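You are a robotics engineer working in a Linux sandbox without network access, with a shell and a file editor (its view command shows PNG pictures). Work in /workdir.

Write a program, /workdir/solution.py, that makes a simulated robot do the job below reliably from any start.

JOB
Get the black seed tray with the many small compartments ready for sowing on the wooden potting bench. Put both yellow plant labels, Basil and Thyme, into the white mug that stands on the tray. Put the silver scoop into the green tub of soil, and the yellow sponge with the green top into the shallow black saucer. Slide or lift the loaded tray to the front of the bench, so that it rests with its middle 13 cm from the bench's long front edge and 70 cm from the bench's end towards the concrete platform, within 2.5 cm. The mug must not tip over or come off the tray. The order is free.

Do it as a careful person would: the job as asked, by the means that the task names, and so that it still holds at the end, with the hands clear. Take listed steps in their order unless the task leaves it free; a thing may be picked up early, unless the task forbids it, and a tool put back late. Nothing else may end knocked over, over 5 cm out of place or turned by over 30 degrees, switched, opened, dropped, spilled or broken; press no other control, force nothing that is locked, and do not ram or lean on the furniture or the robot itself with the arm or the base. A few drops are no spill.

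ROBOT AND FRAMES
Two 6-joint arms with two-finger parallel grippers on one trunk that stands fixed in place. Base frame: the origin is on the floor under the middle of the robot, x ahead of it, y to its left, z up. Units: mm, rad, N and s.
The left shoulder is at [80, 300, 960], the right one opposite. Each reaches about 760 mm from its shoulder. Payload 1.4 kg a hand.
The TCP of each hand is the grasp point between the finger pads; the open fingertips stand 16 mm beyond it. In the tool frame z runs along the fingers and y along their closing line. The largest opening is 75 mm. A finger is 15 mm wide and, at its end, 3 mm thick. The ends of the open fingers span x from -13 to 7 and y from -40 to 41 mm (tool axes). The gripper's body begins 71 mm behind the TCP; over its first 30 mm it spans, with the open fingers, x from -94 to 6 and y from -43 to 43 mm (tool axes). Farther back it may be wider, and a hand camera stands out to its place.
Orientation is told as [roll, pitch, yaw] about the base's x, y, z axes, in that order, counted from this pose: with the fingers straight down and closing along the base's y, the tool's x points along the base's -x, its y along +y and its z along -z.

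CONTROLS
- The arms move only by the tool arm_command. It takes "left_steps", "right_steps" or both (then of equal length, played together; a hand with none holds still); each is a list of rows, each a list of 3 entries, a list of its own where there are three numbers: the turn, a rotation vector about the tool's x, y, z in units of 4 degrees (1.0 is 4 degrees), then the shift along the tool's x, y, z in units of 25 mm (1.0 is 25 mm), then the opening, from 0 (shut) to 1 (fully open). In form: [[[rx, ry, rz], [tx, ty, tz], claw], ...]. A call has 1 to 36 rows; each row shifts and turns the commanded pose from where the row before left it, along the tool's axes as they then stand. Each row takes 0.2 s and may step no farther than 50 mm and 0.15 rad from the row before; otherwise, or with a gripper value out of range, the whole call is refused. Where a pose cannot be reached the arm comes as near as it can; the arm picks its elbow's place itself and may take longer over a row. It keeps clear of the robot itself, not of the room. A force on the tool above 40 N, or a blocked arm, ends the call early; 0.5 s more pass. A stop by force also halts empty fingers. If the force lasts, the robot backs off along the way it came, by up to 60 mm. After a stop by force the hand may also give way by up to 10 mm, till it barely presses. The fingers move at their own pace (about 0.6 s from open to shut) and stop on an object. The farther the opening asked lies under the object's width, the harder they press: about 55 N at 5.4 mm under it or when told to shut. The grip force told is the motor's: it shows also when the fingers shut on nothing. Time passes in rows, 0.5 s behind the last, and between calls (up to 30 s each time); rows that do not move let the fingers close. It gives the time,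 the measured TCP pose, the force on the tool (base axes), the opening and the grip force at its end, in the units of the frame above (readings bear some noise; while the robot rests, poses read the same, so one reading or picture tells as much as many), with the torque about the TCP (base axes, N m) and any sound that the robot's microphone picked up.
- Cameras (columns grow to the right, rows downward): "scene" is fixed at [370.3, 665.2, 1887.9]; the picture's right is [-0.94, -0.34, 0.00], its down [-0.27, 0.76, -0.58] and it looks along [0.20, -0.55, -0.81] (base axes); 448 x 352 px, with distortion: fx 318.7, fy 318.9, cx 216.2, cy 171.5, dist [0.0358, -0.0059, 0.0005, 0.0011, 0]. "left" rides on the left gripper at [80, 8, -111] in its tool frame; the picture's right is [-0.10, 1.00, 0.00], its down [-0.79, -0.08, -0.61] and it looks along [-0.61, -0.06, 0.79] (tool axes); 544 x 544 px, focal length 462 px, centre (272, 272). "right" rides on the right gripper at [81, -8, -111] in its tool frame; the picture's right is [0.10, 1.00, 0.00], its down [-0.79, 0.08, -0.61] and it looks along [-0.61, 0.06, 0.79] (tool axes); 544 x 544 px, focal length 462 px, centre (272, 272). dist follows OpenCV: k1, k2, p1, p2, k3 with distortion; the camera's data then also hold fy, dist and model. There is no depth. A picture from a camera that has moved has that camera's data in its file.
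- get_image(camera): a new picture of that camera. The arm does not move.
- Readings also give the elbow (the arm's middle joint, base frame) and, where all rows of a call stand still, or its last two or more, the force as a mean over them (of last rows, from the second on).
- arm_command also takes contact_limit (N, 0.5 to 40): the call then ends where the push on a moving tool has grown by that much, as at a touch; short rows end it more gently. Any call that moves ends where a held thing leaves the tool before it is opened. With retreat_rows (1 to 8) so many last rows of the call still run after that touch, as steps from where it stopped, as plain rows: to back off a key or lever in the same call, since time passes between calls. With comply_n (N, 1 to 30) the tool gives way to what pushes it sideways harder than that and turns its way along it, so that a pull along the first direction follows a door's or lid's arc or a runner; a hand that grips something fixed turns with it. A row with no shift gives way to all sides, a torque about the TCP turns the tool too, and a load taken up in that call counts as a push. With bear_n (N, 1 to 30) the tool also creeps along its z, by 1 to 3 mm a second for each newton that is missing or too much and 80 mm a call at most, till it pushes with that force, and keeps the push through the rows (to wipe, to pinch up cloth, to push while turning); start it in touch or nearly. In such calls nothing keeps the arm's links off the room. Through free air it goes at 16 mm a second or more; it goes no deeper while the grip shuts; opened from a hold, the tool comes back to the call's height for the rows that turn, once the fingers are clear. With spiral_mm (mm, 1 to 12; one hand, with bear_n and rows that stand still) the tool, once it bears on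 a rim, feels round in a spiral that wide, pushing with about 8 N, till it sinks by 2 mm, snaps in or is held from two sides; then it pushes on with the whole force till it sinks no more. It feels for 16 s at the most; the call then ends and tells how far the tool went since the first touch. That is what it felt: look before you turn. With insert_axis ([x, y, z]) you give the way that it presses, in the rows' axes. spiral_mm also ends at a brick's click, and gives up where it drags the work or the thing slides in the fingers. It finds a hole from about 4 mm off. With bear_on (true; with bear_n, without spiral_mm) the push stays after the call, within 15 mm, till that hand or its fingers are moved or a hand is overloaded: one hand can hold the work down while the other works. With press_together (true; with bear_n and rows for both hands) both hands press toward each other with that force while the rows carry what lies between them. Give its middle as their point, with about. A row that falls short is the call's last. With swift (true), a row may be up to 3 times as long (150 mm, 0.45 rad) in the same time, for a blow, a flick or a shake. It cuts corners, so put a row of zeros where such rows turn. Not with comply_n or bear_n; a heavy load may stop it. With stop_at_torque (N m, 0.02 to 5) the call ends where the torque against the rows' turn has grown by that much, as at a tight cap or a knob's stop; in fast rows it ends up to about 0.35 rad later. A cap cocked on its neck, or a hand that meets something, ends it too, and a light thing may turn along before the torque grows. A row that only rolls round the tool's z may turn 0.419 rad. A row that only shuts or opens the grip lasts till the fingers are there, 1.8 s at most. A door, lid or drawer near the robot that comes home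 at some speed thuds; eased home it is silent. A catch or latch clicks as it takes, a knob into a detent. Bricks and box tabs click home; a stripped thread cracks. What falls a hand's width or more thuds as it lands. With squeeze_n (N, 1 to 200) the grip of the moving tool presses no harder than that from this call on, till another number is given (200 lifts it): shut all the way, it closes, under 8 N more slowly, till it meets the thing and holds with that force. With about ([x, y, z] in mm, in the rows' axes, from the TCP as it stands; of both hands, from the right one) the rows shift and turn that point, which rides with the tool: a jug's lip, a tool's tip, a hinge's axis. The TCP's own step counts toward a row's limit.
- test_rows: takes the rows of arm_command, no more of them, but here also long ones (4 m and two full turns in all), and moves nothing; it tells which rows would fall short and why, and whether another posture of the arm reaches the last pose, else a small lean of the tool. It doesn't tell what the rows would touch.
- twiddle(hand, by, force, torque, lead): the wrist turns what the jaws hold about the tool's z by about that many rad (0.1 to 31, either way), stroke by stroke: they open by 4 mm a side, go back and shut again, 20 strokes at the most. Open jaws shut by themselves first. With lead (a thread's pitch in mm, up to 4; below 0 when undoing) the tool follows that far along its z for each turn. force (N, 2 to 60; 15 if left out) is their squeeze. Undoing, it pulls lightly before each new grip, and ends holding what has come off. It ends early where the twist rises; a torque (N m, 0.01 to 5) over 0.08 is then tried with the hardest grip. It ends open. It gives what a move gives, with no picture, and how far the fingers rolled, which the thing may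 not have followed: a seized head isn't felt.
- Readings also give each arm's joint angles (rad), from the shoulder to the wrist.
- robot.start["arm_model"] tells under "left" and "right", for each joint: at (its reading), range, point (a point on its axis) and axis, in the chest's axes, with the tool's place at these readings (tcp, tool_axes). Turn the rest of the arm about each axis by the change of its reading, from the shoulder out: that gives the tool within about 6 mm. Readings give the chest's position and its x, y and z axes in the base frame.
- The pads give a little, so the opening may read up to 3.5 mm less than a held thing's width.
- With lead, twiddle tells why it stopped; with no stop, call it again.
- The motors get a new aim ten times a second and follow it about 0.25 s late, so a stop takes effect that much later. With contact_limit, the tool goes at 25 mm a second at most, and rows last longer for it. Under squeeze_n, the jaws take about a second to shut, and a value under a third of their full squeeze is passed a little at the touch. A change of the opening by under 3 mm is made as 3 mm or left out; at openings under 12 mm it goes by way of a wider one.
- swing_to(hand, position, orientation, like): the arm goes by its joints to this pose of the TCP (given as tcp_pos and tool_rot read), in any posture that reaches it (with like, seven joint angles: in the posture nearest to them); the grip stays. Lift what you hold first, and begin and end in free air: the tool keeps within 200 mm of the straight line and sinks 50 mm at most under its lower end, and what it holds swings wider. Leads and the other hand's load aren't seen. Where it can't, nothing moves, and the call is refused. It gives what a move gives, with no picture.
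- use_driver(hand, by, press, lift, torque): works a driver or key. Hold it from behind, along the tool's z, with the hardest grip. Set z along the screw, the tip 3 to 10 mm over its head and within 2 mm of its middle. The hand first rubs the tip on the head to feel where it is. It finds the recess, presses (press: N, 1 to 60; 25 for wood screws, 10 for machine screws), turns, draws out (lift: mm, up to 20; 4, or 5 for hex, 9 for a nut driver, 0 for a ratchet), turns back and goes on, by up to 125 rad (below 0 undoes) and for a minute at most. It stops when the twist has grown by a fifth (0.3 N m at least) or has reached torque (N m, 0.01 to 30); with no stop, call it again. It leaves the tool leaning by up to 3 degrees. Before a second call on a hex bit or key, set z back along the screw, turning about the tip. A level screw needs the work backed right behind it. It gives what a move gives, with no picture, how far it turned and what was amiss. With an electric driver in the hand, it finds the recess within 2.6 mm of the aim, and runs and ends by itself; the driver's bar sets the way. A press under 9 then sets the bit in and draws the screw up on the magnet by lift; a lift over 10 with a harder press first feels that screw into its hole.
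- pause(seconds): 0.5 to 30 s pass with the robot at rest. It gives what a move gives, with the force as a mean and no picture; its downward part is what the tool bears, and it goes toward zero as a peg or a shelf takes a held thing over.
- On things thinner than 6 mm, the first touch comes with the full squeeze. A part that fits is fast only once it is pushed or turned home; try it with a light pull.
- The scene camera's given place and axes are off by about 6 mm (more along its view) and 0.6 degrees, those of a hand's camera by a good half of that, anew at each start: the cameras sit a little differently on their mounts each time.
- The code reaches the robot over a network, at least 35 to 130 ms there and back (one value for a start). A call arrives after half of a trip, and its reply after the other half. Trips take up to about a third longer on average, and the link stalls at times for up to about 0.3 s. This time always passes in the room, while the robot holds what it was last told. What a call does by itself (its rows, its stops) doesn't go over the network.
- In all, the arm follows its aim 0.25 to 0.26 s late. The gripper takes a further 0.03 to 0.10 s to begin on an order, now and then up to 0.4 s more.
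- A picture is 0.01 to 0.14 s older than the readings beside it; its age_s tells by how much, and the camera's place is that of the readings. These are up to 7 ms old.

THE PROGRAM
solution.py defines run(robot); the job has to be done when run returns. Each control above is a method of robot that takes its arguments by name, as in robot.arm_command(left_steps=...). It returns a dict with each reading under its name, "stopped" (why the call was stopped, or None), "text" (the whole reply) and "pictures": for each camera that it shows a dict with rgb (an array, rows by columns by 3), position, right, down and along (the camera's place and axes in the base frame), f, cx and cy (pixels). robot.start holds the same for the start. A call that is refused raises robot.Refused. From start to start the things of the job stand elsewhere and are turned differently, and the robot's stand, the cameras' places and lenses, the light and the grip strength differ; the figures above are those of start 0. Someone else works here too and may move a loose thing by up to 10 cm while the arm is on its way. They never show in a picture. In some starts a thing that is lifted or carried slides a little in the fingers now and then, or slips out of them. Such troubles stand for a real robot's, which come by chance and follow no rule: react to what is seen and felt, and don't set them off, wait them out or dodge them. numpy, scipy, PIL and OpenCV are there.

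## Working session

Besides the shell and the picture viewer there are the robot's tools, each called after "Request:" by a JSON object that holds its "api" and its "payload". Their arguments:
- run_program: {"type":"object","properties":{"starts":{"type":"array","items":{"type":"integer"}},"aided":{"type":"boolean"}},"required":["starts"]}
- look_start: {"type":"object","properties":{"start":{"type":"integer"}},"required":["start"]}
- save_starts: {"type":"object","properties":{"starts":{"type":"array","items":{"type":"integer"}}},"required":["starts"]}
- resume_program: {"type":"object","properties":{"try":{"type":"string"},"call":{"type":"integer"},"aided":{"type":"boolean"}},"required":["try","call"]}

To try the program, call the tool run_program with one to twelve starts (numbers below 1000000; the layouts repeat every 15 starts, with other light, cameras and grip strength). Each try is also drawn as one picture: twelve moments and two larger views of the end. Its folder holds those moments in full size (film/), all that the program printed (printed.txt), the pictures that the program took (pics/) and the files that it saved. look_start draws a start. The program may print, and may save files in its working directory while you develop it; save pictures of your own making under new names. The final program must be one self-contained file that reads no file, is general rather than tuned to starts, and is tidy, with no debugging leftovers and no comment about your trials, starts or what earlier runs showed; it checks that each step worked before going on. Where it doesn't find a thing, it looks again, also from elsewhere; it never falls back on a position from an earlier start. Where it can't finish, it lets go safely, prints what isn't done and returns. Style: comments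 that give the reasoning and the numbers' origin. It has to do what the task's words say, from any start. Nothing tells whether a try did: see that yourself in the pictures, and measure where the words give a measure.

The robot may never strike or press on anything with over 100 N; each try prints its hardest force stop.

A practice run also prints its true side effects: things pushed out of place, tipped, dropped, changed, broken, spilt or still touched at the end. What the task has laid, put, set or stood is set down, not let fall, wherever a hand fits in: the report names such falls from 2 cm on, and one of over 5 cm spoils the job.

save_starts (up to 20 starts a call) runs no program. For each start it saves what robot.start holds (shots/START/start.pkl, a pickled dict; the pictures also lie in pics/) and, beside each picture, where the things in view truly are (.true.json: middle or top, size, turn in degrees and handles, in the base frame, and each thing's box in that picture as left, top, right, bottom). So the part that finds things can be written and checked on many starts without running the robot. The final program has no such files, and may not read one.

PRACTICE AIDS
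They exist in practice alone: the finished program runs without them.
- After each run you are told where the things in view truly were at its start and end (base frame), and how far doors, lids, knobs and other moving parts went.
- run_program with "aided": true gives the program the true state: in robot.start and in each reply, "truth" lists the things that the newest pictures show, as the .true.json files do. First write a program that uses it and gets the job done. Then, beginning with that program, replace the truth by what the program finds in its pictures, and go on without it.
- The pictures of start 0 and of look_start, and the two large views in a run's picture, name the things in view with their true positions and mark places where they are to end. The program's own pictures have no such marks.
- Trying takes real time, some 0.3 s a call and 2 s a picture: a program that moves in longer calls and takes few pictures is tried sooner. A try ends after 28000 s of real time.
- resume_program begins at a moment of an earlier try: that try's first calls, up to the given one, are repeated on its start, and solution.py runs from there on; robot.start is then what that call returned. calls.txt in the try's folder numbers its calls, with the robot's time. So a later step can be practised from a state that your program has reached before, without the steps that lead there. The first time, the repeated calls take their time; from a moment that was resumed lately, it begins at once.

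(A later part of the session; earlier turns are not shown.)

Request:
{"api": "resume_program", "payload": {"try": "030_start95", "call": 255, "aided": true}}

```text
start 95: the program ran to its end; ended at 574 s after 1 calls; force stops 0; side effects: none; picture: runs/033_start95/film.png
truly, at the start (base frame, mm): plant label middle [510.0, -170.0, 883.0], turned 0.0 degrees; enamel mug middle [584.0, 56.0, 970.0], turned 0.0 degrees; plant label middle [503.0, -194.0, 881.0], turned 8.0 degrees; soil scoop middle [495.0, 390.0, 901.0], turned 90.0 degrees; green soil tub middle [657.0, 426.0, 926.0], turned 92.0 degrees; sponge middle [607.0, -197.0, 896.0]; black pot saucer middle [630.0, -350.0, 892.0], turned 0.0 degrees; seed tray middle [589.0, 101.0, 905.0], turned 6.0 degrees; potting bench top top [760.0, -130.0, 880.0], turned -90.0 degrees; hand brush middle [540.0, -550.0, 919.0], turned -88.0 degrees; left potting bench drawer middle [680.0, 193.0, 741.0], slid to 0.0 (shut 0.0, open 385.0); right potting bench drawer middle [680.0, -452.0, 741.0], slid to -0.0 (shut 0.0, open 385.0)
truly, at the end (base frame, mm): plant label middle [567.0, 54.0, 976.0], turned -38.0 degrees; enamel mug middle [584.0, 56.0, 970.0], turned 0.0 degrees; plant label middle [759.0, 273.0, 881.0], turned -94.0 degrees; soil scoop middle [656.0, 465.0, 954.0], turned 94.0 degrees; green soil tub middle [656.0, 426.0, 926.0], turned 92.0 degrees; sponge middle [605.0, -198.0, 896.0]; black pot saucer middle [554.0, -397.0, 892.0], turned -1.0 degrees; seed tray middle [589.0, 101.0, 905.0], turned 6.0 degrees; potting bench top top [760.0, -130.0, 880.0], turned -90.0 degrees; measuring jug middle [870.0, -230.0, 952.0], turned -60.0 degrees; hand brush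 middle [540.0, -550.0, 919.0], turned -88.0 degrees; small spray bottle middle [940.0, -50.0, 992.0], turned -80.0 degrees; small spray bottle trigger middle [935.0, -20.0, 1060.0], turned to -0.0 degrees (shut 0.0, open 20.0)
truly, parts that move: left potting bench drawer slides from 0 (shut) to 385 (open) mm: 0 at the start, 0 to 0 on the way, 0 at the end; right potting bench drawer slides from 0 (shut) to 385 (open) mm: -0 at the start, -0 to -0 on the way, -0 at the end; desk fan speed dial turns from 0 (shut) to 120 (open) degrees: 0 at the start, 0 to 0 on the way, 0 at the end; small spray bottle trigger turns from 0 (shut) to 20 (open) degrees: -0 at the start, -0 to -0 on the way, -0 at the end
[('sponge', [605.0, -198.0, 896.0], None), ('black pot saucer', [554.0, -397.0, 892.0], -1.0), ('hand brush', [540.0, -550.0, 919.0], -88.0)]
{'right_tcp_pos': [590.0, -236.9, 994.2], 'right_tool_rot': [-0.3, -0.653, 1.457], 'right_contact_force': [-7.3, -0.3, -3.1], 'right_wrist_torque': [-0.08, -0.04, -0.03], 'right_opening': 0.4, 'right_grip_force': 0.0, 'right_elbow': [255.9, -297.0, 1157.0]} None
```

Request:
{"api": "resume_program", "payload": {"try": "030_start95", "call": 256, "aided": true}}

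```text
start 95: the program ran to its end; ended at 582 s after 1 calls; force stops 0; side effects: none; picture: runs/034_start95/film.png
truly, at the start (base frame, mm): plant label middle [510.0, -170.0, 883.0], turned 0.0 degrees; enamel mug middle [584.0, 56.0, 970.0], turned 0.0 degrees; plant label middle [503.0, -194.0, 881.0], turned 8.0 degrees; soil scoop middle [495.0, 390.0, 901.0], turned 90.0 degrees; green soil tub middle [657.0, 426.0, 926.0], turned 92.0 degrees; sponge middle [607.0, -197.0, 896.0]; black pot saucer middle [630.0, -350.0, 892.0], turned 0.0 degrees; seed tray middle [589.0, 101.0, 905.0], turned 6.0 degrees; potting bench top top [760.0, -130.0, 880.0], turned -90.0 degrees; hand brush middle [540.0, -550.0, 919.0], turned -88.0 degrees; left potting bench drawer middle [680.0, 193.0, 741.0], slid to 0.0 (shut 0.0, open 385.0); right potting bench drawer middle [680.0, -452.0, 741.0], slid to -0.0 (shut 0.0, open 385.0)
truly, at the end (base frame, mm): plant label middle [567.0, 54.0, 976.0], turned -38.0 degrees; enamel mug middle [584.0, 56.0, 970.0], turned 0.0 degrees; plant label middle [759.0, 273.0, 881.0], turned -94.0 degrees; soil scoop middle [656.0, 465.0, 954.0], turned 94.0 degrees; green soil tub middle [656.0, 426.0, 926.0], turned 92.0 degrees; sponge middle [605.0, -198.0, 896.0]; black pot saucer middle [554.0, -397.0, 892.0], turned -1.0 degrees; seed tray middle [589.0, 101.0, 905.0], turned 6.0 degrees; potting bench top top [760.0, -130.0, 880.0], turned -90.0 degrees; hand brush middle [540.0, -550.0, 919.0], turned -88.0 degrees; measuring jug middle [870.0, -230.0, 952.0], turned -60.0 degrees; desk fan speed dial middle [839.0, -688.0, 927.0], turned to 0.0 degrees (shut 0.0, open 120.0)
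truly, parts that move: left potting bench drawer slides from 0 (shut) to 385 (open) mm: 0 at the start, 0 to 0 on the way, 0 at the end; right potting bench drawer slides from 0 (shut) to 385 (open) mm: -0 at the start, -0 to -0 on the way, -0 at the end; small spray bottle trigger turns from 0 (shut) to 20 (open) degrees: -0 at the start, -0 to -0 on the way, -0 at the end; desk fan speed dial turns from 0 (shut) to 120 (open) degrees: 0 at the start, 0 to 0 on the way, 0 at the end
[('sponge', [605.0, -198.0, 896.0], None), ('black pot saucer', [554.0, -397.0, 892.0], -1.0), ('hand brush', [540.0, -550.0, 919.0], -88.0)]
{'right_tcp_pos': [539.9, -378.3, 986.4], 'right_tool_rot': [-0.173, -0.698, -1.007], 'right_contact_force': [-0.8, 0.0, 0.6], 'right_wrist_torque': [0.06, 0.01, 0.05], 'right_opening': 0.4, 'right_grip_force': 0.0, 'right_elbow': [261.8, -301.0, 1150.8]} None
```

```bash
cd /workdir; ls; ls dev dev/src; wc -l dev/src/*.py; cat solution.py; ls -d */ | head -80
```

```text
dev
pics
runs
shots
solution.py
start0
dev:
T15.pkl
T16.pkl
T17.pkl
T18.pkl
T19.pkl
T20.pkl
T21.pkl
T22.pkl
T23.pkl
T24.pkl
T25.pkl
T26.pkl
T27.pkl
T28.pkl
T29.pkl
a.png
aim2.py
aimchk.py
b.png
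ba0.py
back.py
base0.py
base1.py
build.py
c1.txt
c2.py
c2.txt
cacheall.sh
cmpast.py
cov.py
cycle.py
dbg.py
drop.py
e_find_stray.txt
ed.py
ev.py
exp.py
frompics.py
jumps.py
kin.py
mont.py
moved.py
mugs.py
o1.txt
o2.txt
plan0.py
plan1.py
plan2.py
poses.pkl
r0.txt
r1.txt
reg.py
replay.py
scoops.pkl
seen.py
show.py
slips.py
sol.py
split.py
src
src_v1
src_v2
src_v3
src_v4
src_v5
src_v6
st
stop.py
sv.py
sw
sw.py
sw2
t1.py
t10.py
t11.py
t12.py
t13.py
t14.py
t15.py
t16.py
t17.py
t18.py
t19.py
t2.py
t20.py
t21.py
t22.py
t23.py
t24.py
t25.py
t26.py
t27.py
t28.py
t29.py
t3.py
t4.py
t5.py
t6.py
t7.py
t8.py
t9.py
tidy1.py
tr.py
u1.py
u2.py
u3.py
u4.py
u5.py
u6.py
u7.py
unused.py
v1.py
v2.py
v3.py
v4.pkl
v4.py
v5.py
v6.py
v7.py
v8.py

dev/src:
a_geometry.py
b_survey.py
c_things.py
d_hand.py
e_find.py
f_plan.py
g_job.py
  132 dev/src/a_geometry.py
  354 dev/src/b_survey.py
  214 dev/src/c_things.py
  276 dev/src/d_hand.py
  294 dev/src/e_find.py
   91 dev/src/f_plan.py
  536 dev/src/g_job.py
 1897 total
def run(robot):
    r = robot.get_image(camera="scene")
    t = r["truth"]; t = t["things"] if isinstance(t, dict) else t
    print([(x["name"], x["centre"], x.get("yaw")) for x in t if any(k in x["name"] for k in ("saucer", "sponge", "brush"))])
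    print({k: v for k, v in robot.start.items() if k.startswith("right_") and "joint" not in k}, robot.start.get("sound"))
dev/
pics/
runs/
shots/
start0/
```

```bash
cd /workdir/dev; python3 build.py final; md5sum ../solution.py; cat src/a_geometry.py src/b_survey.py
```

```text
b1cefcbe310c2d9ebeba12c592e100a9  ../solution.py
"""Get the seed tray ready for sowing.

The arms' readings are off by degrees, so the hand cameras are located on the bench's wood grain
instead (Survey), and everything is found and handled in that frame. Things are found by laying
their known shapes over the colours of the pictures. Each grip is chosen from many by the reach
and the room that it needs, and each thing is looked at again just before it is touched, since it
may have been moved. After any trouble, and at the end, the whole bench is looked over afresh.

Lengths are in mm; angles are in rad, but yaw, tilt, spin and the like are in degrees.
"""
import collections
import contextlib
import copy
import itertools
from typing import NamedTuple

import cv2
import numpy as np
from scipy.spatial.distance import cdist
from scipy.spatial.transform import Rotation

BENCH_Z, BOARD = 880.0, 48.0         # height and thickness of the bench top, as measured
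UP = np.array([0.0, 0.0, 1.0])


class Failed(Exception):
    """A step could not be done."""


TROUBLE = Failed, cv2.error, ValueError      # the last two come of a picture that shows nothing usable


# ---------------------------------------------------------------- rotations and kinematics

FINGERS_DOWN = np.diag([-1.0, 1.0, -1.0])


def rot(vector):
    return Rotation.from_rotvec(vector).as_matrix()


def rot_vector(matrix):
    return Rotation.from_matrix(matrix).as_rotvec()


def turn(axis, angle):
    """Rotation by an angle (rad) about axis 0, 1 or 2."""
    i, j = (axis + 1) % 3, (axis + 2) % 3
    matrix = np.eye(3)
    matrix[i, i] = matrix[j, j] = np.cos(angle)
    matrix[j, i] = np.sin(angle)
    matrix[i, j] = -matrix[j, i]
    return matrix


def skew(v):
    """Cross-product matrix of a vector, or of each of several."""
    return np.cross(np.eye(3), np.asarray(v)[..., None, :])


def attitude(yaw, tilt, spin=0.0):
    """Tool axes (degrees): fingers swung by tilt from straight down towards the heading yaw,
    then spun about themselves. Without spin they close level, and the camera trails behind."""
    yaw, tilt, spin = np.radians([yaw, tilt, spin])
    return turn(2, yaw) @ turn(1, -tilt) @ FINGERS_DOWN @ turn(2, spin)


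def heading(yaw):
    """The level unit vector at a yaw."""
    return np.array([np.cos(np.radians(yaw)), np.sin(np.radians(yaw)), 0.0])


def bearing(vector):
    """The yaw of a vector."""
    return float(np.degrees(np.arctan2(vector[1], vector[0])))


def wrap(degrees, period=360.0):
    return (degrees + period / 2) % period - period / 2


def at(xy, z):
    return np.array([xy[0], xy[1], z], float)


# Link lengths and joint ranges, from robot.start["arm_model"]. The joints are: swivel, shoulder,
# elbow, wrist pitch, wrist yaw, roll; the elbow is straight at a reading of ELBOW_BEND.
SWIVEL = {"left": np.array([60.0, 300.0, 960.0]), "right": np.array([60.0, -300.0, 960.0])}
SHOULDER_AHEAD, UPPER_ARM, FOREARM, WRIST_LINK, ELBOW_BEND = 20.0, 264.0, 252.2, 73.8, 0.2403
WRIST = np.array([-44.1, 0.0, -166.7])       # where the yaw and roll axes meet, tool axes
JOINT_LOW = np.array([-2.5, -1.536, 0.24, -1.536, -1.536, -2.059])
JOINT_HIGH = np.array([2.5, 2.059, 3.054, 1.536, 1.536, 2.059])


def skeleton(side, q):
    """A point on each joint's axis, the axes, and the tool's pose."""
    plane = turn(2, q[0])
    upper, fore, link = q[1], q[1] + q[2] - ELBOW_BEND, q[1] + q[2] + q[3]
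    points = [SWIVEL[side]]
    for length, angle in ((SHOULDER_AHEAD, np.pi / 2), (UPPER_ARM, upper), (FOREARM, fore),
                          (WRIST_LINK, link), (0.0, 0.0)):
        points.append(points[-1] + length * plane @ [np.sin(angle), 0.0, np.cos(angle)])
    pitched = plane @ turn(1, link)
    R = pitched @ turn(0, q[4]) @ turn(2, q[5])
    axes = [UP, plane[:, 1], plane[:, 1], plane[:, 1], pitched[:, 0], R[:, 2]]
    return np.array(points), np.array(axes), (points[-1] - R @ WRIST, R)


def joints(side, p, R):
    """Joint angles for a tool pose, and how far (rad) they stay inside their ranges.
    That slack is negative for a pose out of reach."""
    w = p + R @ WRIST - SWIVEL[side]
    swivel = np.arctan2(w[1], w[0])
    M = turn(2, -swivel) @ R
    link = np.arctan2(M[0, 2], M[2, 2]) % (2 * np.pi)
    ahead = np.hypot(w[0], w[1]) - SHOULDER_AHEAD - WRIST_LINK * np.sin(link)
    above = w[2] - WRIST_LINK * np.cos(link)
    cosine = (ahead ** 2 + above ** 2 - UPPER_ARM ** 2 - FOREARM ** 2) / (2 * UPPER_ARM * FOREARM)
    bend = np.arccos(np.clip(cosine, -1, 0.985))                # the elbow stays 10 degrees bent
    upper = np.arctan2(ahead, above) - np.arctan2(FOREARM * np.sin(bend),
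                                                  UPPER_ARM + FOREARM * np.cos(bend))
    q = np.array([swivel, upper, bend + ELBOW_BEND, link - upper - bend - ELBOW_BEND,
                  np.arcsin(np.clip(-M[1, 2], -1, 1)), np.arctan2(M[1, 0], M[1, 1])])
    slack = np.minimum(q - JOINT_LOW, JOINT_HIGH - q)
    slack[2] = min(JOINT_HIGH[2] - q[2], 1.5 * (1 - cosine))    # 0.1 is 9 mm short of a straight elbow
    return q, float(slack.min())


def within_reach(side, pose):
    """The pose itself, or the nearest one that the arm can take."""
    q = joints(side, *pose)[0]
    return skeleton(side, np.clip(q, JOINT_LOW + 0.01, JOINT_HIGH - 0.01))[2]


# ---------------------------------------------------------------- pictures

def blur(image, sigma):
    return cv2.GaussianBlur(np.asarray(image, np.float32), (0, 0), sigma)


def ramp(value, low, high):
    """0 at low, 1 at high, straight between them."""
    return np.clip((value - low) / (high - low), 0, 1).astype(np.float32)


def disc(radius):
    return cv2.getStructuringElement(cv2.MORPH_ELLIPSE, (2 * radius + 1, 2 * radius + 1))


class Grid:
    """A level raster: columns run along x, rows along y."""

    def __init__(self, centre, half, step):
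        half = np.broadcast_to(half, 2)
        self.origin, self.step = np.asarray(centre, float)[:2] - half, step
        self.size = tuple(int(n) for n in np.ceil(2 * half / step))

    def points(self, z):
        column, row = np.meshgrid(np.arange(self.size[0]), np.arange(self.size[1]))
        xy = self.to_world(np.stack([column, row], -1))
        return np.dstack([xy, np.full(column.shape, float(z))])

    def to_world(self, cell):
        return self.origin + np.asarray(cell) * self.step

    def to_cell(self, xy):
        return (np.asarray(xy)[..., :2] - self.origin) / self.step


class Camera:
    """A pinhole at c, with axes R (columns: right, down, along)."""

    def __init__(self, c, R, f, centre):
        self.c, self.R, self.f, self.centre = c, R, f, centre

    def project(self, points):
        """Pixels of points; those beside or behind the camera land far outside the picture."""
        local = (np.asarray(points, float) - self.c) @ self.R
        depth = np.maximum(local[..., 2:], np.abs(local[..., :2]).max(-1, keepdims=True) / 4 + 1e-3)
        return local[..., :2] / depth * self.f + self.centre

    def rays(self, pixels):
        """Directions in the camera's axes."""
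        xy = (np.asarray(pixels, float) - self.centre) / self.f
        return np.concatenate([xy, np.ones_like(xy[..., :1])], -1)

    def on_level(self, pixels, z):
        """Where the pixels' rays meet the height z."""
        d = self.rays(pixels) @ self.R.T
        return self.c + d * ((z - self.c[2]) / np.minimum(d[..., 2:], -1e-3))

    def sample(self, image, points):
        """An image of this view, read at an array (rows x columns) of points; 0 outside."""
        pixels = self.project(points).astype(np.float32)
        return cv2.remap(image, pixels[..., 0], pixels[..., 1], cv2.INTER_LINEAR)


# ---------------------------------------------------------------- locating the hands on the wood grain

# The hand cameras' axes in the tool frame and the pixels near which the open fingertips show,
# from the robot's description. TIP is the point of a finger that stands highest in the picture.
MOUNT_AXES = {side: Rotation.from_matrix([[0.098 * s, -0.787, -0.610], [0.995, 0.077 * s, 0.060 * s],
                                          [0.0, -0.612, 0.790]]).as_matrix()
              for side, s in (("left", -1), ("right", 1))}
MOUNT_PLACE = {"left": np.array([80.3, 7.8, -111.1]), "right": np.array([80.3, -7.8, -111.1])}
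TIP = np.array([7.0, 38.75, 12.0])
# Outline of what an open gripper hides, as seen by the right camera; the left one's is its mirror.
GRIPPER_OUTLINE = np.array([(0, 320), (95, 250), (132, 178), (166, 178), (168, 270), (150, 412),
                            (280, 420), (282, 475), (372, 482), (370, 250), (384, 198), (418, 198),
                            (460, 268), (544, 335), (544, 544), (0, 544)])


class View(Camera):
    """A hand camera's picture, with the arm's reading and the grain's features."""

    def __init__(self, picture, side, reading, opening):
        axes = np.array([picture["right"], picture["down"], picture["along"]], float).T
        super().__init__(np.array(picture["position"], float), axes, picture["f"],
                         np.array([picture["cx"], picture["cy"]]) - 0.5)      # pixel centres are whole
        self.rgb = np.asarray(picture["rgb"])
        self.side, self.reading, self.opening = side, reading, opening
        self.located = False
        hidden = np.zeros(self.rgb.shape[:2], np.uint8)
        for closed in (0.0, 0.5, 1.0):       # the fingers move inward by 1.65 px for each mm shut
            outline = GRIPPER_OUTLINE.astype(float)
            inward = np.where(outline[:, 0] < 290, 1, -1) * (outline[:, 0] % 544 > 0)
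            outline[:, 0] += inward * closed * (75 - opening) * 1.65
            cv2.fillPoly(hidden, [outline.astype(np.int32)], 1)
        self.free = 1 - (hidden if side == "right" else hidden[:, ::-1])

    def hide(self, balls):
        """Leaves out the pixels behind balls (x, y, z, radius), such as those round the other arm."""
        self.free = self.free.copy()
        depths = (balls[:, :3] - self.c) @ self.R[:, 2]
        for pixel, depth, radius in zip(self.project(balls[:, :3]), depths, balls[:, 3]):
            if depth > radius:
                cv2.circle(self.free, tuple(int(n) for n in pixel), int(self.f * radius / depth), 0, -1)

    def sort_colours(self):
        """How much each pixel (0 to 255) is of each colour. Exposure and tint vary even within
        a picture, so most colours are judged against the wood round about. Each ramp spans the
        gap between the values of one material and those of the others."""
        r, g, b = blur(self.rgb, 0.8).transpose(2, 0, 1)
        pixels = np.dstack(np.meshgrid(np.arange(544), np.arange(544)))
        # Surely wood: what lies over the bench, is light, and has no strong colour.
        seed = (self.free > 0) & (self.on_level(pixels, BENCH_Z)[..., 0] > 430)
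        seed &= (r > g - 3) & (g < b + 62) & (g < 1.9 * b) & (r > 0.55 * np.percentile(r, 97))

        def round_about(value, where, usual):        # a local mean; usual stands in where no wood shows
            small = cv2.resize(np.dstack([value * where, where]).astype(np.float32), (68, 68),
                               interpolation=cv2.INTER_AREA)
            usual = small.sum((0, 1)) + np.float32([usual, 1])
            field = cv2.resize(blur(small, 5) + 0.02 * usual / usual[1], (544, 544))
            return field[..., 0] / field[..., 1]

        tinted = seed & (r > b + 18)
        washed_out = seed & (g > 248)        # in the lamp's glare the wood is all but white
        light, chroma = r / round_about(r, tinted, 200), (r - b) / round_about(r - b, tinted, 65)
        green = ramp((g - np.maximum(r, b)) / (g + 15), 0.04, 0.11)
        blue = ramp((b - np.maximum(r, g)) / (b + 15), 0.08, 0.18)
        yellow = ramp(g - b - round_about(g - b, tinted | washed_out, 35), 13, 31) * (1 - green)
        # Yellow in the shade differs from wood only by its depth of colour and its hue.
        depth, hue = (g - b) / (g + 5), (g - b) / np.maximum(r - b, 10)
        ochre = (ramp(depth - round_about(depth, tinted, 0.25), 0.1, 0.2)
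                 * ramp(hue - round_about(hue, tinted, 0.5), 0.02, 0.07))
        sponge = np.maximum(green + yellow, ochre)
        plain = (1 - sponge) * (1 - blue)
        black = plain * ramp(light, 0.85, 0.65) * ramp(chroma, 0.45, 0.28)
        silver = plain * ramp(light, 0.45, 0.6) * ramp(chroma / np.minimum(light, 1), 0.75, 0.5)
        silver *= 1 - ramp(g, 248, 254) * ramp(b, 248, 236)      # washed-out wood still lacks some blue
        wood = plain * ramp(light, 0.4, 0.5) * ramp(chroma, 0.25, 0.42)
        # The mug's rim is a thin dark line that is bluer than what lies on either side.
        ridge = cv2.morphologyEx(np.log((b + 12) / (np.maximum(r, g) + 12)), cv2.MORPH_TOPHAT, disc(7))
        rim = ramp(ridge, 0.05, 0.3) * ramp(g / (cv2.dilate(g, disc(5)) + 1), 0.95, 0.8)
        # The tray's ribs are lighter than the cells between them.
        ribs = ramp(cv2.morphologyEx(np.log(g + 12), cv2.MORPH_TOPHAT, disc(12)), 0.05, 0.4)
        shares = dict(green=green, blue=blue, yellow=yellow, black=black, silver=silver, wood=wood,
                      sponge=sponge, metal=np.minimum(silver + black, 1), rim=rim,
                      ribs=ribs * ramp(light, 1.0, 0.8))
        self.likeness = {name: (255 * share * self.free).astype(np.uint8) for name, share in shares.items()}

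    def find_grain(self, front):
        """SIFT features of the wood, taken from above so that they match across viewpoints.
        Wood that shows before x = front may be the bench's apron or shelf, and is left out."""
        self.pixels, self.descriptors = np.zeros((0, 2)), None
        wood = (self.likeness["wood"] > 127).astype(np.float32)
        wood = cv2.erode(cv2.morphologyEx(wood, cv2.MORPH_CLOSE, disc(3)) * self.free, disc(4))
        row, column = np.nonzero(wood[::8, ::8])
        ground = self.on_level(np.c_[column, row] * 8, BENCH_Z)
        ground = ground[self.resolves(ground) & (ground[:, 0] > front)]
        if len(ground) < 60:
            return
        low, high = ground.min(0)[:2] - 10, ground.max(0)[:2] + 10
        grid = Grid((low + high) / 2, (high - low) / 2, 0.7)
        points = grid.points(BENCH_Z)
        mask = (self.sample(wood, points) > 0.99) & self.resolves(points) & (points[..., 0] > front)
        mask = mask.astype(np.float32)
        grey = self.sample(np.log(self.rgb[..., 1:].mean(2, dtype=np.float32) + 10), points)

        def smooth(image, sigma):
            return blur(image * mask, sigma) / (blur(mask, sigma) + 1e-6)

        # The grain is what varies over 1 to 6 mm; it is brought to one contrast in light and shade.
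        detail = (smooth(grey, 1) - smooth(grey, 8)) * mask
        detail /= np.sqrt(smooth(detail ** 2, 16) + 1e-5)
        image = np.clip(128 + 40 * detail, 0, 255).astype(np.uint8)
        sift = cv2.SIFT_create(3000, contrastThreshold=0.02)
        found = sift.detect(image, cv2.erode(mask, disc(3)).astype(np.uint8))
        keys = list({key.pt: key for key in found}.values())
        for key in keys:
            key.angle = 0.0          # all pictures are turned alike, so the features need not be
        if keys:
            keys, self.descriptors = sift.compute(image, keys)
            xy = grid.to_world([key.pt for key in keys])
            self.pixels = self.project(np.c_[xy, np.full(len(xy), BENCH_Z)])

    def resolves(self, points):
        """Whether the grain shows there: a pixel is at most 2.2 mm long on the bench."""
        squared = ((points - self.c) ** 2).sum(-1)
        return squared < 2.2 * self.f * max(self.c[2] - BENCH_Z, 1)


class Survey:
    """Finds the true poses of all hand pictures together, and with them each arm's errors.

    Two pictures of the same grain must agree on the bench's plane, and each pose must agree with
    its reading plus a smooth error, which is linear in the terms of error_terms()."""

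    # Expected sizes: joint offsets, turns of the hand alone (rad), shifts (mm), sag with reach.
    TERM_SIZE = np.r_[[0.012] * 6, [0.02, 0.06, 0.06, 0.06], [0.01] * 3, [5.0] * 9, [0.01] * 3]
    POSE_NOISE = np.r_[[1.2] * 3, [0.004] * 3]       # play in the joints, mm and rad
    PIXEL_NOISE = 1.0

    def __init__(self):
        self.views, self.pairs = [], []
        self.mount = dict(MOUNT_PLACE)
        self.front = 500.0               # grain counts from this x on, till the bench's edge is known
        self.anchors = []
        self.error = {side: np.zeros(len(self.TERM_SIZE)) for side in SWIVEL}

    @staticmethod
    def error_terms(side, p, R):
        """Columns: shift and turn of the tool for a unit of each source of error."""
        points, axes, _ = skeleton(side, joints(side, p, R)[0])
        twist = np.hstack([np.cross(axes, p - points), axes]).T
        link = np.array([axes[4], axes[3], np.cross(axes[4], axes[3])]).T
        turns = np.hstack([axes[[0, 3, 4, 5]].T, R])
        shifts = np.hstack([np.eye(3), link, R])
        load = np.linalg.norm((points[-1] + p)[:2] / 2 - points[1:4, :2], axis=1) / 400
        return np.hstack([twist, np.vstack([0 * turns, turns]), np.vstack([shifts, 0 * shifts]),
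                          twist[:, 1:4] * load])

    def to_true(self, side, p, R):
        e = self.error_terms(side, p, R) @ self.error[side]
        return p + e[:3], rot(e[3:]) @ R

    def to_reading(self, side, p, R):
        guess = p, R
        for _ in range(3):
            e = self.error_terms(side, *guess) @ self.error[side]
            guess = p - e[:3], rot(-e[3:]) @ R
        return guess

    def tool_of(self, view):
        R = view.R @ MOUNT_AXES[view.side].T
        return view.c - R @ self.mount[view.side], R

    def add(self, view, hidden):
        """Ties a picture to the five earlier ones that share the most grain with it."""
        p, R = self.to_true(view.side, *view.reading)
        view.c, view.R = p + R @ self.mount[view.side], R @ MOUNT_AXES[view.side]
        view.hide(hidden)
        view.terms = self.error_terms(view.side, *view.reading)
        view.sort_colours()
        view.find_grain(self.front)
        if len(view.pixels) >= 30:
            ground = view.on_level(view.pixels, BENCH_Z)
            shared = [(other.sample(other.free, ground[None])[0] * other.resolves(ground)).sum()
                      if len(other.pixels) >= 30 else 0 for other in self.views]
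            for index in np.argsort(shared)[::-1][:5]:
                if shared[index] > 30:
                    self.match(view, ground, index)
        self.views.append(view)
        self.solve()
        while self.pairs:            # a pair that no poses can reconcile was matched wrongly
            misfit = [np.median(np.abs(self.transfer(self.views[i], self.views[j], *points)[1]))
                      for i, j, *points in self.pairs]
            if max(misfit) < 0.55:       # of the noise; wrong pairs come to about 0.7
                break
            del self.pairs[int(np.argmax(misfit))]
            self.solve()

    def match(self, view, ground, index):
        """Pairs two pictures if 18 features agree on one plane, far more than do by chance."""
        other = self.views[index]
        theirs = other.on_level(other.pixels, BENCH_Z)
        near = cdist(ground, theirs) < 70                       # 6 degrees twice over, at 300 mm
        found = cv2.BFMatcher().knnMatch(view.descriptors, other.descriptors, 2, near.astype(np.uint8))
        pairs = np.array([(best[0].queryIdx, best[0].trainIdx) for best in found
                          if len(best) == 2 and best[0].distance < 0.8 * best[1].distance], int)
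        if len(pairs) < 18:
            return
        inliers = cv2.findHomography(ground[pairs[:, 0], :2], theirs[pairs[:, 1], :2], cv2.RANSAC, 1.2)[1]
        pairs = pairs[inliers[:, 0] > 0]
        if len(pairs) >= 18:
            pairs = pairs[np.linspace(0, len(pairs) - 1, min(len(pairs), 80)).astype(int)]
            self.pairs.append((len(self.views), index, view.rays(view.pixels[pairs[:, 0]]),
                               other.pixels[pairs[:, 1]]))
            view.located = other.located = True

    def solve(self):
        """Gauss-Newton over six numbers for each picture and the errors of both arms."""
        count, terms = 6 * len(self.views), len(self.TERM_SIZE)
        slots = {side: count + terms * k + np.arange(terms) for k, side in enumerate(SWIVEL)}
        for _ in range(12):
            H, g = np.zeros((count + 2 * terms,) * 2), np.zeros(count + 2 * terms)

            def fold_in(columns, J, residual):
                H[np.ix_(columns, columns)] += J.T @ J
                g[columns] += J.T @ residual

            for side in SWIVEL:
                fold_in(slots[side], np.diag(1 / self.TERM_SIZE), self.error[side] / self.TERM_SIZE)
            for k, view in enumerate(self.views):
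                p, R = self.tool_of(view)
                residual = np.r_[p - view.reading[0], rot_vector(R @ view.reading[1].T)]
                residual = (residual - view.terms @ self.error[view.side]) / self.POSE_NOISE
                J = np.hstack([np.eye(6), -view.terms])
                J[:3, 3:6] = -skew(p - view.c)
                trust = (1 + (residual ** 2).mean() / 4) ** -0.5     # a hand that presses is bent
                fold_in(np.r_[6 * k:6 * k + 6, slots[view.side]],
                        trust * J / self.POSE_NOISE[:, None], trust * residual)
            for k, place in enumerate(self.anchors):
                fold_in(np.r_[6 * k:6 * k + 2], np.eye(2), self.views[k].c[:2] - place)
            for i, j, rays, pixels in self.pairs:
                fold_in(np.r_[6 * i:6 * i + 6, 6 * j:6 * j + 6],
                        *self.transfer(self.views[i], self.views[j], rays, pixels))
            step = -np.linalg.solve(H, g)
            for view, change in zip(self.views, step[:count].reshape(-1, 6)):
                view.c, view.R = view.c + change[:3], rot(change[3:]) @ view.R
            for side in SWIVEL:
                self.error[side] = self.error[side] + step[slots[side]]
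            if np.abs(step[:count]).max() < 0.05:
                break

    def transfer(self, a, b, rays, pixels):
        """Jacobian and residual of grain points carried from picture a over the bench into b."""
        d = rays @ a.R.T
        lever = d * ((BENCH_Z - a.c[2]) / d[:, 2:])
        seen = a.c + lever - b.c
        local = seen @ b.R
        xy = local[:, :2] / local[:, 2:]
        residual = xy * b.f + b.centre - pixels
        to_pixel = np.concatenate([np.broadcast_to(np.eye(2), (len(d), 2, 2)), -xy[:, :, None]], 2)
        to_pixel = to_pixel @ b.R.T * (b.f / local[:, 2])[:, None, None]
        on_plane = to_pixel @ (np.eye(3) - (d / d[:, 2:])[:, :, None] * UP)
        J = np.concatenate([on_plane, -on_plane @ skew(lever), -to_pixel, to_pixel @ skew(seen)], 2)
        # A far pixel of a spreads over several near ones of b; stray matches are weighed down.
        noise = self.PIXEL_NOISE * np.maximum(1, np.linalg.norm(lever, axis=1) / local[:, 2])
        weight = 1 / np.sqrt(noise ** 2 + (residual ** 2).sum(1))
        return (J * weight[:, None, None]).reshape(-1, 12), (residual * weight[:, None]).ravel()

    def anchor(self):
        """Keeps the frame from drifting along the bench as more pictures come in."""
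        self.anchors = [view.c[:2].copy() for view in self.views]

    def calibrate_mount(self, side):
        """The camera sits some mm off its given place; the open fingertips show by how much."""
        views = [view for view in self.views if view.side == side and view.opening > 74]
        # The dark fingers are the one thing that stays dark in all pictures.
        brightest = np.max([view.rgb[..., 0] for view in views], 0).astype(np.float32)
        rays = []
        for sign in (-1, 1):
            local = (TIP * [1, sign, 1] - MOUNT_PLACE[side]) @ MOUNT_AXES[side]
            u, v = (local[:2] / local[2] * views[0].f + views[0].centre).astype(int)
            window = brightest[v - 35:v + 45, u - 35:u + 35]
            finger = window < (np.median(window[:10]) + np.percentile(window[-15:], 15)) / 2
            _, labels, stats, _ = cv2.connectedComponentsWithStats(finger.astype(np.uint8))
            row, column = np.nonzero(labels == 1 + np.argmax(stats[1:, cv2.CC_STAT_AREA]))
            pixel = [u - 35 + column[row < row.min() + 6].mean(), v - 35 + row.min()]
            rays.append(MOUNT_AXES[side] @ views[0].rays(pixel))
        depths = np.linalg.lstsq(np.c_[-rays[0], rays[1]], [0, 2 * TIP[1], 0], rcond=None)[0]
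        place = TIP * [1, 0, 1] - (depths[0] * rays[0] + depths[1] * rays[1]) / 2
        if np.linalg.norm(place - MOUNT_PLACE[side]) < 14:      # four times the usual error
            self.mount[side] = place
            self.solve()
```

```bash
cd /workdir/dev; cat src/c_things.py src/f_plan.py
```

```text
# ---------------------------------------------------------------- the things and their shapes

def outline(half_u, half_v, corner, z, middle=0.0):
    """Points round a level rounded rectangle."""
    angle = np.radians(np.add.outer([0, 90, 180, 270], np.linspace(0, 90, 7)).ravel())
    u = middle + np.repeat([1, -1, -1, 1], 7) * (half_u - corner) + corner * np.cos(angle)
    v = np.repeat([1, 1, -1, -1], 7) * (half_v - corner) + corner * np.sin(angle)
    return np.c_[u, v, np.full(len(u), float(z))]


def slab(half_u, half_v, corner, low, high, middle=0.0, taper=0.0):
    """A body with that outline at its top, and narrower by taper at its foot."""
    foot = outline(half_u - taper, half_v - taper, max(corner - taper, 1), low, middle)
    return np.vstack([foot, outline(half_u, half_v, corner, high, middle)])


def sections(*rows):
    """A body given by half-round or round cross-sections: place along it, radius, axis height, top."""
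    angle = np.radians(np.arange(0, 360, 22.5))
    return np.vstack([np.c_[np.full(len(angle), u), radius * np.cos(angle),
                            np.minimum(axis + radius * np.sin(angle), top)]
                      for u, radius, axis, top in rows])


def outside_box(u, v, half_u, half_v, corner):
    """Signed distance from a rounded rectangle."""
    a, b = np.abs(u) - half_u + corner, np.abs(v) - half_v + corner
    return np.hypot(np.maximum(a, 0), np.maximum(b, 0)) + np.minimum(np.maximum(a, b), 0) - corner


class Thing:
    """Something that stands at a flat pose (x, y, yaw in degrees) on the level z.

    Its shape, as measured, in its own axes u, v, up:
      colour, parts  what it shows as, and the convex bodies of that colour
      lines          a kind of line on it and points along such lines, where these place it finely
      blocks         the room it takes: (middle along u, half u, half v, corner radius, height)
      balls          (u, v, up, radius) round it, for when it is carried
      period         the turn after which it looks the same (0 if it is round)
    The agreement() with the pictures that it takes, mostly half or less of what it gives in plain view:
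      enough         to count as found
      still          to count as still there, in a close look that shows a part of it
    Its handling:
      clear          height over the grip at which the fingertips are just above the thing
      press          how far under the grip to aim, so that the fingertips bear on the bench
      squeeze, give  grip force (N), and how far the opening may then differ from its width
      seat           how far under its place to aim, so that it rests before it is let go
      tops           points to drag it by, with the fingers tilted by drag_tilt at most
    """
    period, level, lines = 360, BENCH_Z, None

    def __init__(self, pose, z=None, axes=None):
        self.pose = np.array(pose, float)
        self.z = self.level if z is None else z
        self.axes = turn(2, np.radians(self.yaw)) if axes is None else axes

    @classmethod
    def in_space(cls, frame):
        """One that need not stand level."""
        return cls(at(frame[0], bearing(frame[1][:, 0])), frame[0][2], frame[1])

    @property
    def xy(self):
        return self.pose[:2]

    @property
    def yaw(self):
        return self.pose[2]

    def frame(self):
        return at(self.xy, self.z), self.axes

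    def moved(self, shift, turned=(0, 0, 0)):
        """The thing after a shift, and a turn (a rotation vector in degrees) on the spot."""
        p, R = self.frame()
        return self.in_space((p + shift, rot(np.radians(turned)) @ R))

    def to_world(self, points):
        p, R = self.frame()
        return p + np.asarray(points, float) @ R.T

    def bodies(self):
        return [self.to_world(part) for part in self.parts]

    def outside(self, points, flat=False):
        """Distance of points from the thing (flat: from its ground plan); negative within."""
        p, R = self.frame()
        u, v, height = np.moveaxis((points - p) @ R, -1, 0)
        gaps = []
        for middle, half_u, half_v, corner, top in self.blocks:
            side, above = outside_box(u - middle, v, half_u, half_v, corner), height - top
            gaps.append(side if flat else np.where((side > 0) & (above > 0), np.hypot(side, above),
                                                   np.maximum(side, above)))
        return np.min(gaps, 0)


class Vessel(Thing):
    """Round and open at the top. hollow: the wall's radius at its floor and at its rim, and the
    heights of both. some: the share of its mouth from which a thing shows in it; a label that
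    stands edge on fills 2 %."""
    period, some = 0, 0.012

    def outside(self, points, flat=False):
        if flat:
            return super().outside(points, flat)
        foot, mouth, floor, rim = self.hollow
        radius, height = np.linalg.norm(points[..., :2] - self.xy, axis=-1), points[..., 2] - self.z
        wall = np.array([mouth - foot, rim - floor])
        share = np.clip(((radius - foot) * wall[0] + (height - floor) * wall[1]) / (wall @ wall), 0, 1)
        from_wall = np.hypot(radius - foot - share * wall[0], height - floor - share * wall[1]) - 2
        return np.where(radius < foot, np.minimum(from_wall, height - floor), from_wall)


class Label(Thing):
    """It points from the stem's tip to the head. Being flat and of one colour, it matches its shape
    almost fully, which tells it from other yellow things."""
    name, colour, enough, still = "label", "yellow", 0.75, 0.6
    clear, press, squeeze, give, seat = 12, 10, 15, 4, 0
    tops = [(28, 0, 2), (35, 20, 2), (35, -20, 2), (-5, 0, 2), (-38, 0, 2)]
    drag_tilt = 40       # tilted further, the fingers touch it beside their pads and slide over it
    blocks = [(34.75, 17.75, 31, 5, 2), (-12.5, 40, 5.5, 4, 2)]
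    parts = [slab(half_u, half_v, corner, 0, top, middle) for middle, half_u, half_v, corner, top in blocks]
    balls = np.array([(u, v, 1, 2) for u in (19, 35, 51) for v in (-29, 0, 29)]
                     + [(u, 0, 1, 2) for u in (-51, -30, -5)])


class Sponge(Thing):
    """It squashes, so it is held lightly, and the opening says little."""
    name, colour, enough, still, period = "sponge", "sponge", 0.4, 0.55, 180
    clear, press, squeeze, give, seat = 35, 0, 8, 35, 5
    tops, drag_tilt = [(0, 0, 32)], 55
    blocks = [(0, 45, 30, 3, 32)]
    parts = [slab(45, 30, 3, 0, 32)]
    balls = np.array(list(itertools.product((-39, -13, 13, 39), (-24, -12, 0, 12, 24), (8, 16, 25), [8])))


class Saucer(Vessel):
    name, colour, enough, still, hollow = "saucer", "black", 0.45, 0.5, (64, 75, 4, 23)
    blocks = [(0, 78, 78, 78, 25)]
    parts = [slab(77, 77, 77, 0, 25, taper=13)]


class Tub(Vessel):
    name, colour, enough, still, hollow = "tub", "green", 0.4, 0.4, (75, 94, 14, 90)
    some = 0.04          # the scoop fills a tenth or more
    blocks = [(0, 98, 98, 98, 92)]
    parts = [slab(97, 97, 97, 0, 91, taper=25)]


SCOOP_RISE = 0.147       # slope of the scoop's handle when it lies on the bench


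class Scoop(Thing):
    """It points from the blade's tip to the handle. It takes the full squeeze, as its weight lies
    well ahead of the grip."""
    name, colour, enough = "scoop", "silver", 0.15
    clear, press, squeeze, give, seat = 32, 0, 55, 8, 10
    blocks = [(-46, 63, 37, 15, 41), (60, 50, 14, 10, 39)]
    parts = [sections((-109, 10, 10, 6), (-95, 26, 26, 16), (-65, 35, 35, 32), (17, 37, 37, 41)),
             sections((17, 7, 19, 99), (85, 11, 28, 99), (103, 9, 30, 99), (109, 4, 30, 99))]
    balls = np.array([(-105, 0, 5, 5), (-92, 22, 13, 5), (-92, -22, 13, 5), (-60, 0, 20, 20), (0, 0, 20, 20)]
                     + [(u, v, 32, 8) for u in (-60, 10) for v in (-30, 30)]
                     + [(u, 0, 15.5 + SCOOP_RISE * u, 10) for u in range(30, 106, 10)])


class Handle(Thing):
    """From close by, the scoop's blade mirrors the wood, and only its handle can be made out."""
    colour, still, parts = "metal", 0.2, Scoop.parts[1:]
    blade = np.array([(u, v, 22, 22) for u in (-100, -70, -40, -20, 0) for v in (-25, 0, 25)])


class Tray(Thing):
    """Six cells by four. Its plastic is thin, so it is held lightly."""
    name, colour, enough, still, period = "tray", "black", 0.35, 0.12, 180
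    clear, press, squeeze, give = 24, 0, 12, 9
    blocks = [(0, 165, 110, 4, 50)]
    parts = [slab(164, 109, 4, 0, 49, taper=18)]
    ribs_u, ribs_v = np.arange(-3, 4) * 53.2, np.arange(-2, 3) * 52.5
    lines = "ribs", np.array([(u, v, 49.5) for u in ribs_u[1:-1] for v in np.arange(-105, 106, 3)]
                             + [(u, v, 49.5) for v in ribs_v[1:-1] for u in np.arange(-160, 161, 3)])


class Mug(Vessel):
    """It is found by its blue rim."""
    name, colour, enough, still, hollow, level = "mug", "rim", 0.08, 0.07, (41, 42, 3, 78), BENCH_Z + 50
    blocks = [(0, 45, 45, 45, 80)]
    parts = [np.array([at(43.2 * heading(angle), 78.5) for angle in range(0, 360, 4)])]
    lines = "rim", parts[0]


class Brush(Thing):
    """Not part of the job, but tall, and it lies next to the saucer."""
    name, colour, enough, period = "brush", "blue", 0.4, 180
    blocks = [(0, 145, 22, 10, 78)]
    parts = [slab(142, 11, 10, 50, 76)]


class FullMug(Thing):
    """The room to leave round the mug for its handle and the labels in it."""
    level, colour = Mug.level, None
    blocks = [(0, 60, 60, 60, 112), (0, 76, 76, 76, 75)]
    parts = [slab(52, 52, 52, 0, 104, taper=10)]


class FullTub(Thing):
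    """The room to leave round the tub for the scoop's handle."""
    blocks = [(0, 135, 135, 135, 145)]


class Backdrop(Thing):
    """The pots, bottle, jug and fan along the back of the bench, seen from the bench's corner."""
    blocks = [(480, 150, 1500, 1, 300)]


# ---------------------------------------------------------------- planning

# The functions of this part give (cost, option) pairs; a cost of 1 is about a degree off the best.

def label_grips(label, others, side):
    """A flat label can only be pinched by its edges, with the fingertips on the bench: across the
    stem, along the head beside the stem, or across the head. The last grip of the list serves when
    the head points at the robot, and takes the label into the mug head first."""
    azimuth = bearing(at(label.xy, 0) - SWIVEL[side])
    for yaw, place, opening, width, cost in ((0, (0, 0), 26, 11, 10), (90, (35, -19), 48, 35.5, 0),
                                             (-90, (35, 19), 48, 35.5, 0), (0, (39, 0), 75, 62, 15),
                                             (180, (-36, 0), 26, 11, 70)):
        # The wrist is softest in the arm's plane: fingers far apart in it may miss the 2 mm edge.
        cost += 0.8 * width * abs(np.sin(np.radians(label.yaw + yaw - azimuth)))
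        for tilt in range(-15, 46, 5):
            R = attitude(yaw, tilt)
            corners = np.array([[-8, 0, 15.5], [6, 0, 15.5]]) @ R.T      # of a fingertip
            touch = corners[corners[:, 2].argmin()] if abs(tilt) > 5 else corners.mean(0)
            grip = Grip(Label, (at(place, -corners[:, 2].min()) - at(touch, 0), R), opening, width)
            # The fingers' way over the bench should not cross the other label.
            p, R = grip.tool(label.frame())
            way = p + np.array([(x, sign * y / 2, 15) for x in (-8, 6) for sign in (1, -1)
                                for y in (width + 2, (width + opening) / 2, opening + 6)]) @ R.T
            crowded = any((other.outside(way, flat=True) < 1).any() for other in others)
            yield cost + abs(tilt) + 150 * crowded, grip


def label_places(grip, mug, side, second):
    """Where a label may be let go. It leans away from the robot, and settles that way; so the
    first goes in further back and the second in front of it. Its foot should come as near to the
    mug's floor (gap) as the fingers' room at the rim allows."""
    head_first = grip.pose[1][0, 0] > 0.5
    azimuth = bearing(at(mug.xy, 0) - SWIVEL[side])
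    for yaw, steep, gap in itertools.product(range(-45, 46, 15), range(60, 91, 5), (5, 15, 25, 35, 45)):
        R = turn(2, np.radians(azimuth + yaw)) @ turn(1, -np.radians(steep))
        run = (75 - gap) / np.tan(np.radians(steep))         # from its foot to the rim's height
        # The 62 mm head has less play in the mug than the stem, and has to stay nearer its middle.
        ahead = (-6 if second else 2) - 0.25 * run if head_first else (-13 if second else 2) - 0.5 * run
        foot = at(mug.xy, mug.z + Mug.hollow[2] + gap) + ahead * heading(azimuth + yaw)
        yield (abs(steep - 75) + abs(yaw) / 3 + 0.7 * gap,
               (foot + 52.5 * R[:, 0], R @ turn(2, np.pi * head_first)))


def sponge_grips():
    """Across its width. Being soft and light, it gives way to fingers that stand a little askew."""
    for flip, tilt, roll, askew, back in itertools.product((0, 180), range(0, 56, 5), (0, -10, 10),
                                                           (0, -10, 10), (0, 12, 24)):
        R = turn(2, np.radians(flip + askew)) @ turn(0, np.radians(roll)) @ attitude(0, tilt)
        yield (abs(tilt - 35) + 2 * abs(roll) + 3 * abs(askew) + back,
               Grip(Sponge, (at(-back * heading(flip), 21 + abs(roll) / 2), R), 75, 60))


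def sponge_places(grip, saucer, side):
    """Flat on the middle of the saucer's floor, best with the hand in the arm's plane."""
    square = bearing(at(saucer.xy, 0) - SWIVEL[side]) - bearing(-grip.pose[1][:, 0])
    for yaw in range(-60, 61, 10):
        yield abs(yaw), (at(saucer.xy, saucer.z + Saucer.hollow[2]), turn(2, np.radians(square + yaw)))


def scoop_grips():
    """Across the handle, best near the blade. It is round, so the hand may lean to either side of it."""
    for flip, tilt, roll, u in itertools.product((0, 180), range(-20, 51, 10), range(-40, 41, 10),
                                                 (45, 60, 75)):
        R = turn(1, -SCOOP_RISE) @ turn(0, np.radians(roll)) @ attitude(flip, tilt)
        yield (abs(tilt - 15) / 3 + abs(roll) / 2 + (u - 45) / 2,
               Grip(Scoop, (np.array([u, 0, 15.5 + u * SCOOP_RISE]) - 3 * R[:, 2], R), 46, 18))


def scoop_places(tub):
    """The scoop is longer than the tub is wide: its tip stands on the soil, 60 mm from the middle,
    and its handle lies on the opposite rim, or comes to lie there."""
    for yaw, pitch, roll in itertools.product(range(0, 360, 15), (24, 28, 32), (0, -12, 12, -24, 24)):
        R = turn(2, np.radians(yaw)) @ turn(1, -np.radians(pitch)) @ turn(0, np.radians(roll))
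        tip = at(tub.xy, tub.z + Tub.hollow[2]) - 60 * heading(yaw)
        yield 3 * (pitch - 24) + abs(roll), (tip + 109 * R[:, 0], R)


def tray_grips(tray, mug, way):
    """On a rib or the rim, with the fingertips 14 mm deep in the cells beside it. The tray follows
    best if the pull goes through the middle of its weight, most of which is the mug's."""
    across = np.cross(UP, way) / np.linalg.norm(way)
    cells_u, cells_v = (Tray.ribs_u[1:] + Tray.ribs_u[:-1]) / 2, (Tray.ribs_v[1:] + Tray.ribs_v[:-1]) / 2
    ribs = [(u, v, yaw) for u in cells_u for v in Tray.ribs_v for yaw in (0, 180)]
    ribs += [(u, v, yaw) for u in Tray.ribs_u for v in cells_v for yaw in (90, -90)]
    for (u, v, yaw), tilt in itertools.product(ribs, range(0, 51, 5)):
        R = attitude(yaw, tilt)
        lever = (tray.to_world([u, v, 0]) - at((tray.xy + 2 * mug.xy) / 3, 0)) @ across
        yield (abs(lever) + abs(tilt - 25) / 2,
               Grip(Tray, (np.array([u, v, 38]) - 15 * R[:, 2] + tilt / 10 * heading(yaw), R), 32, 10))
```

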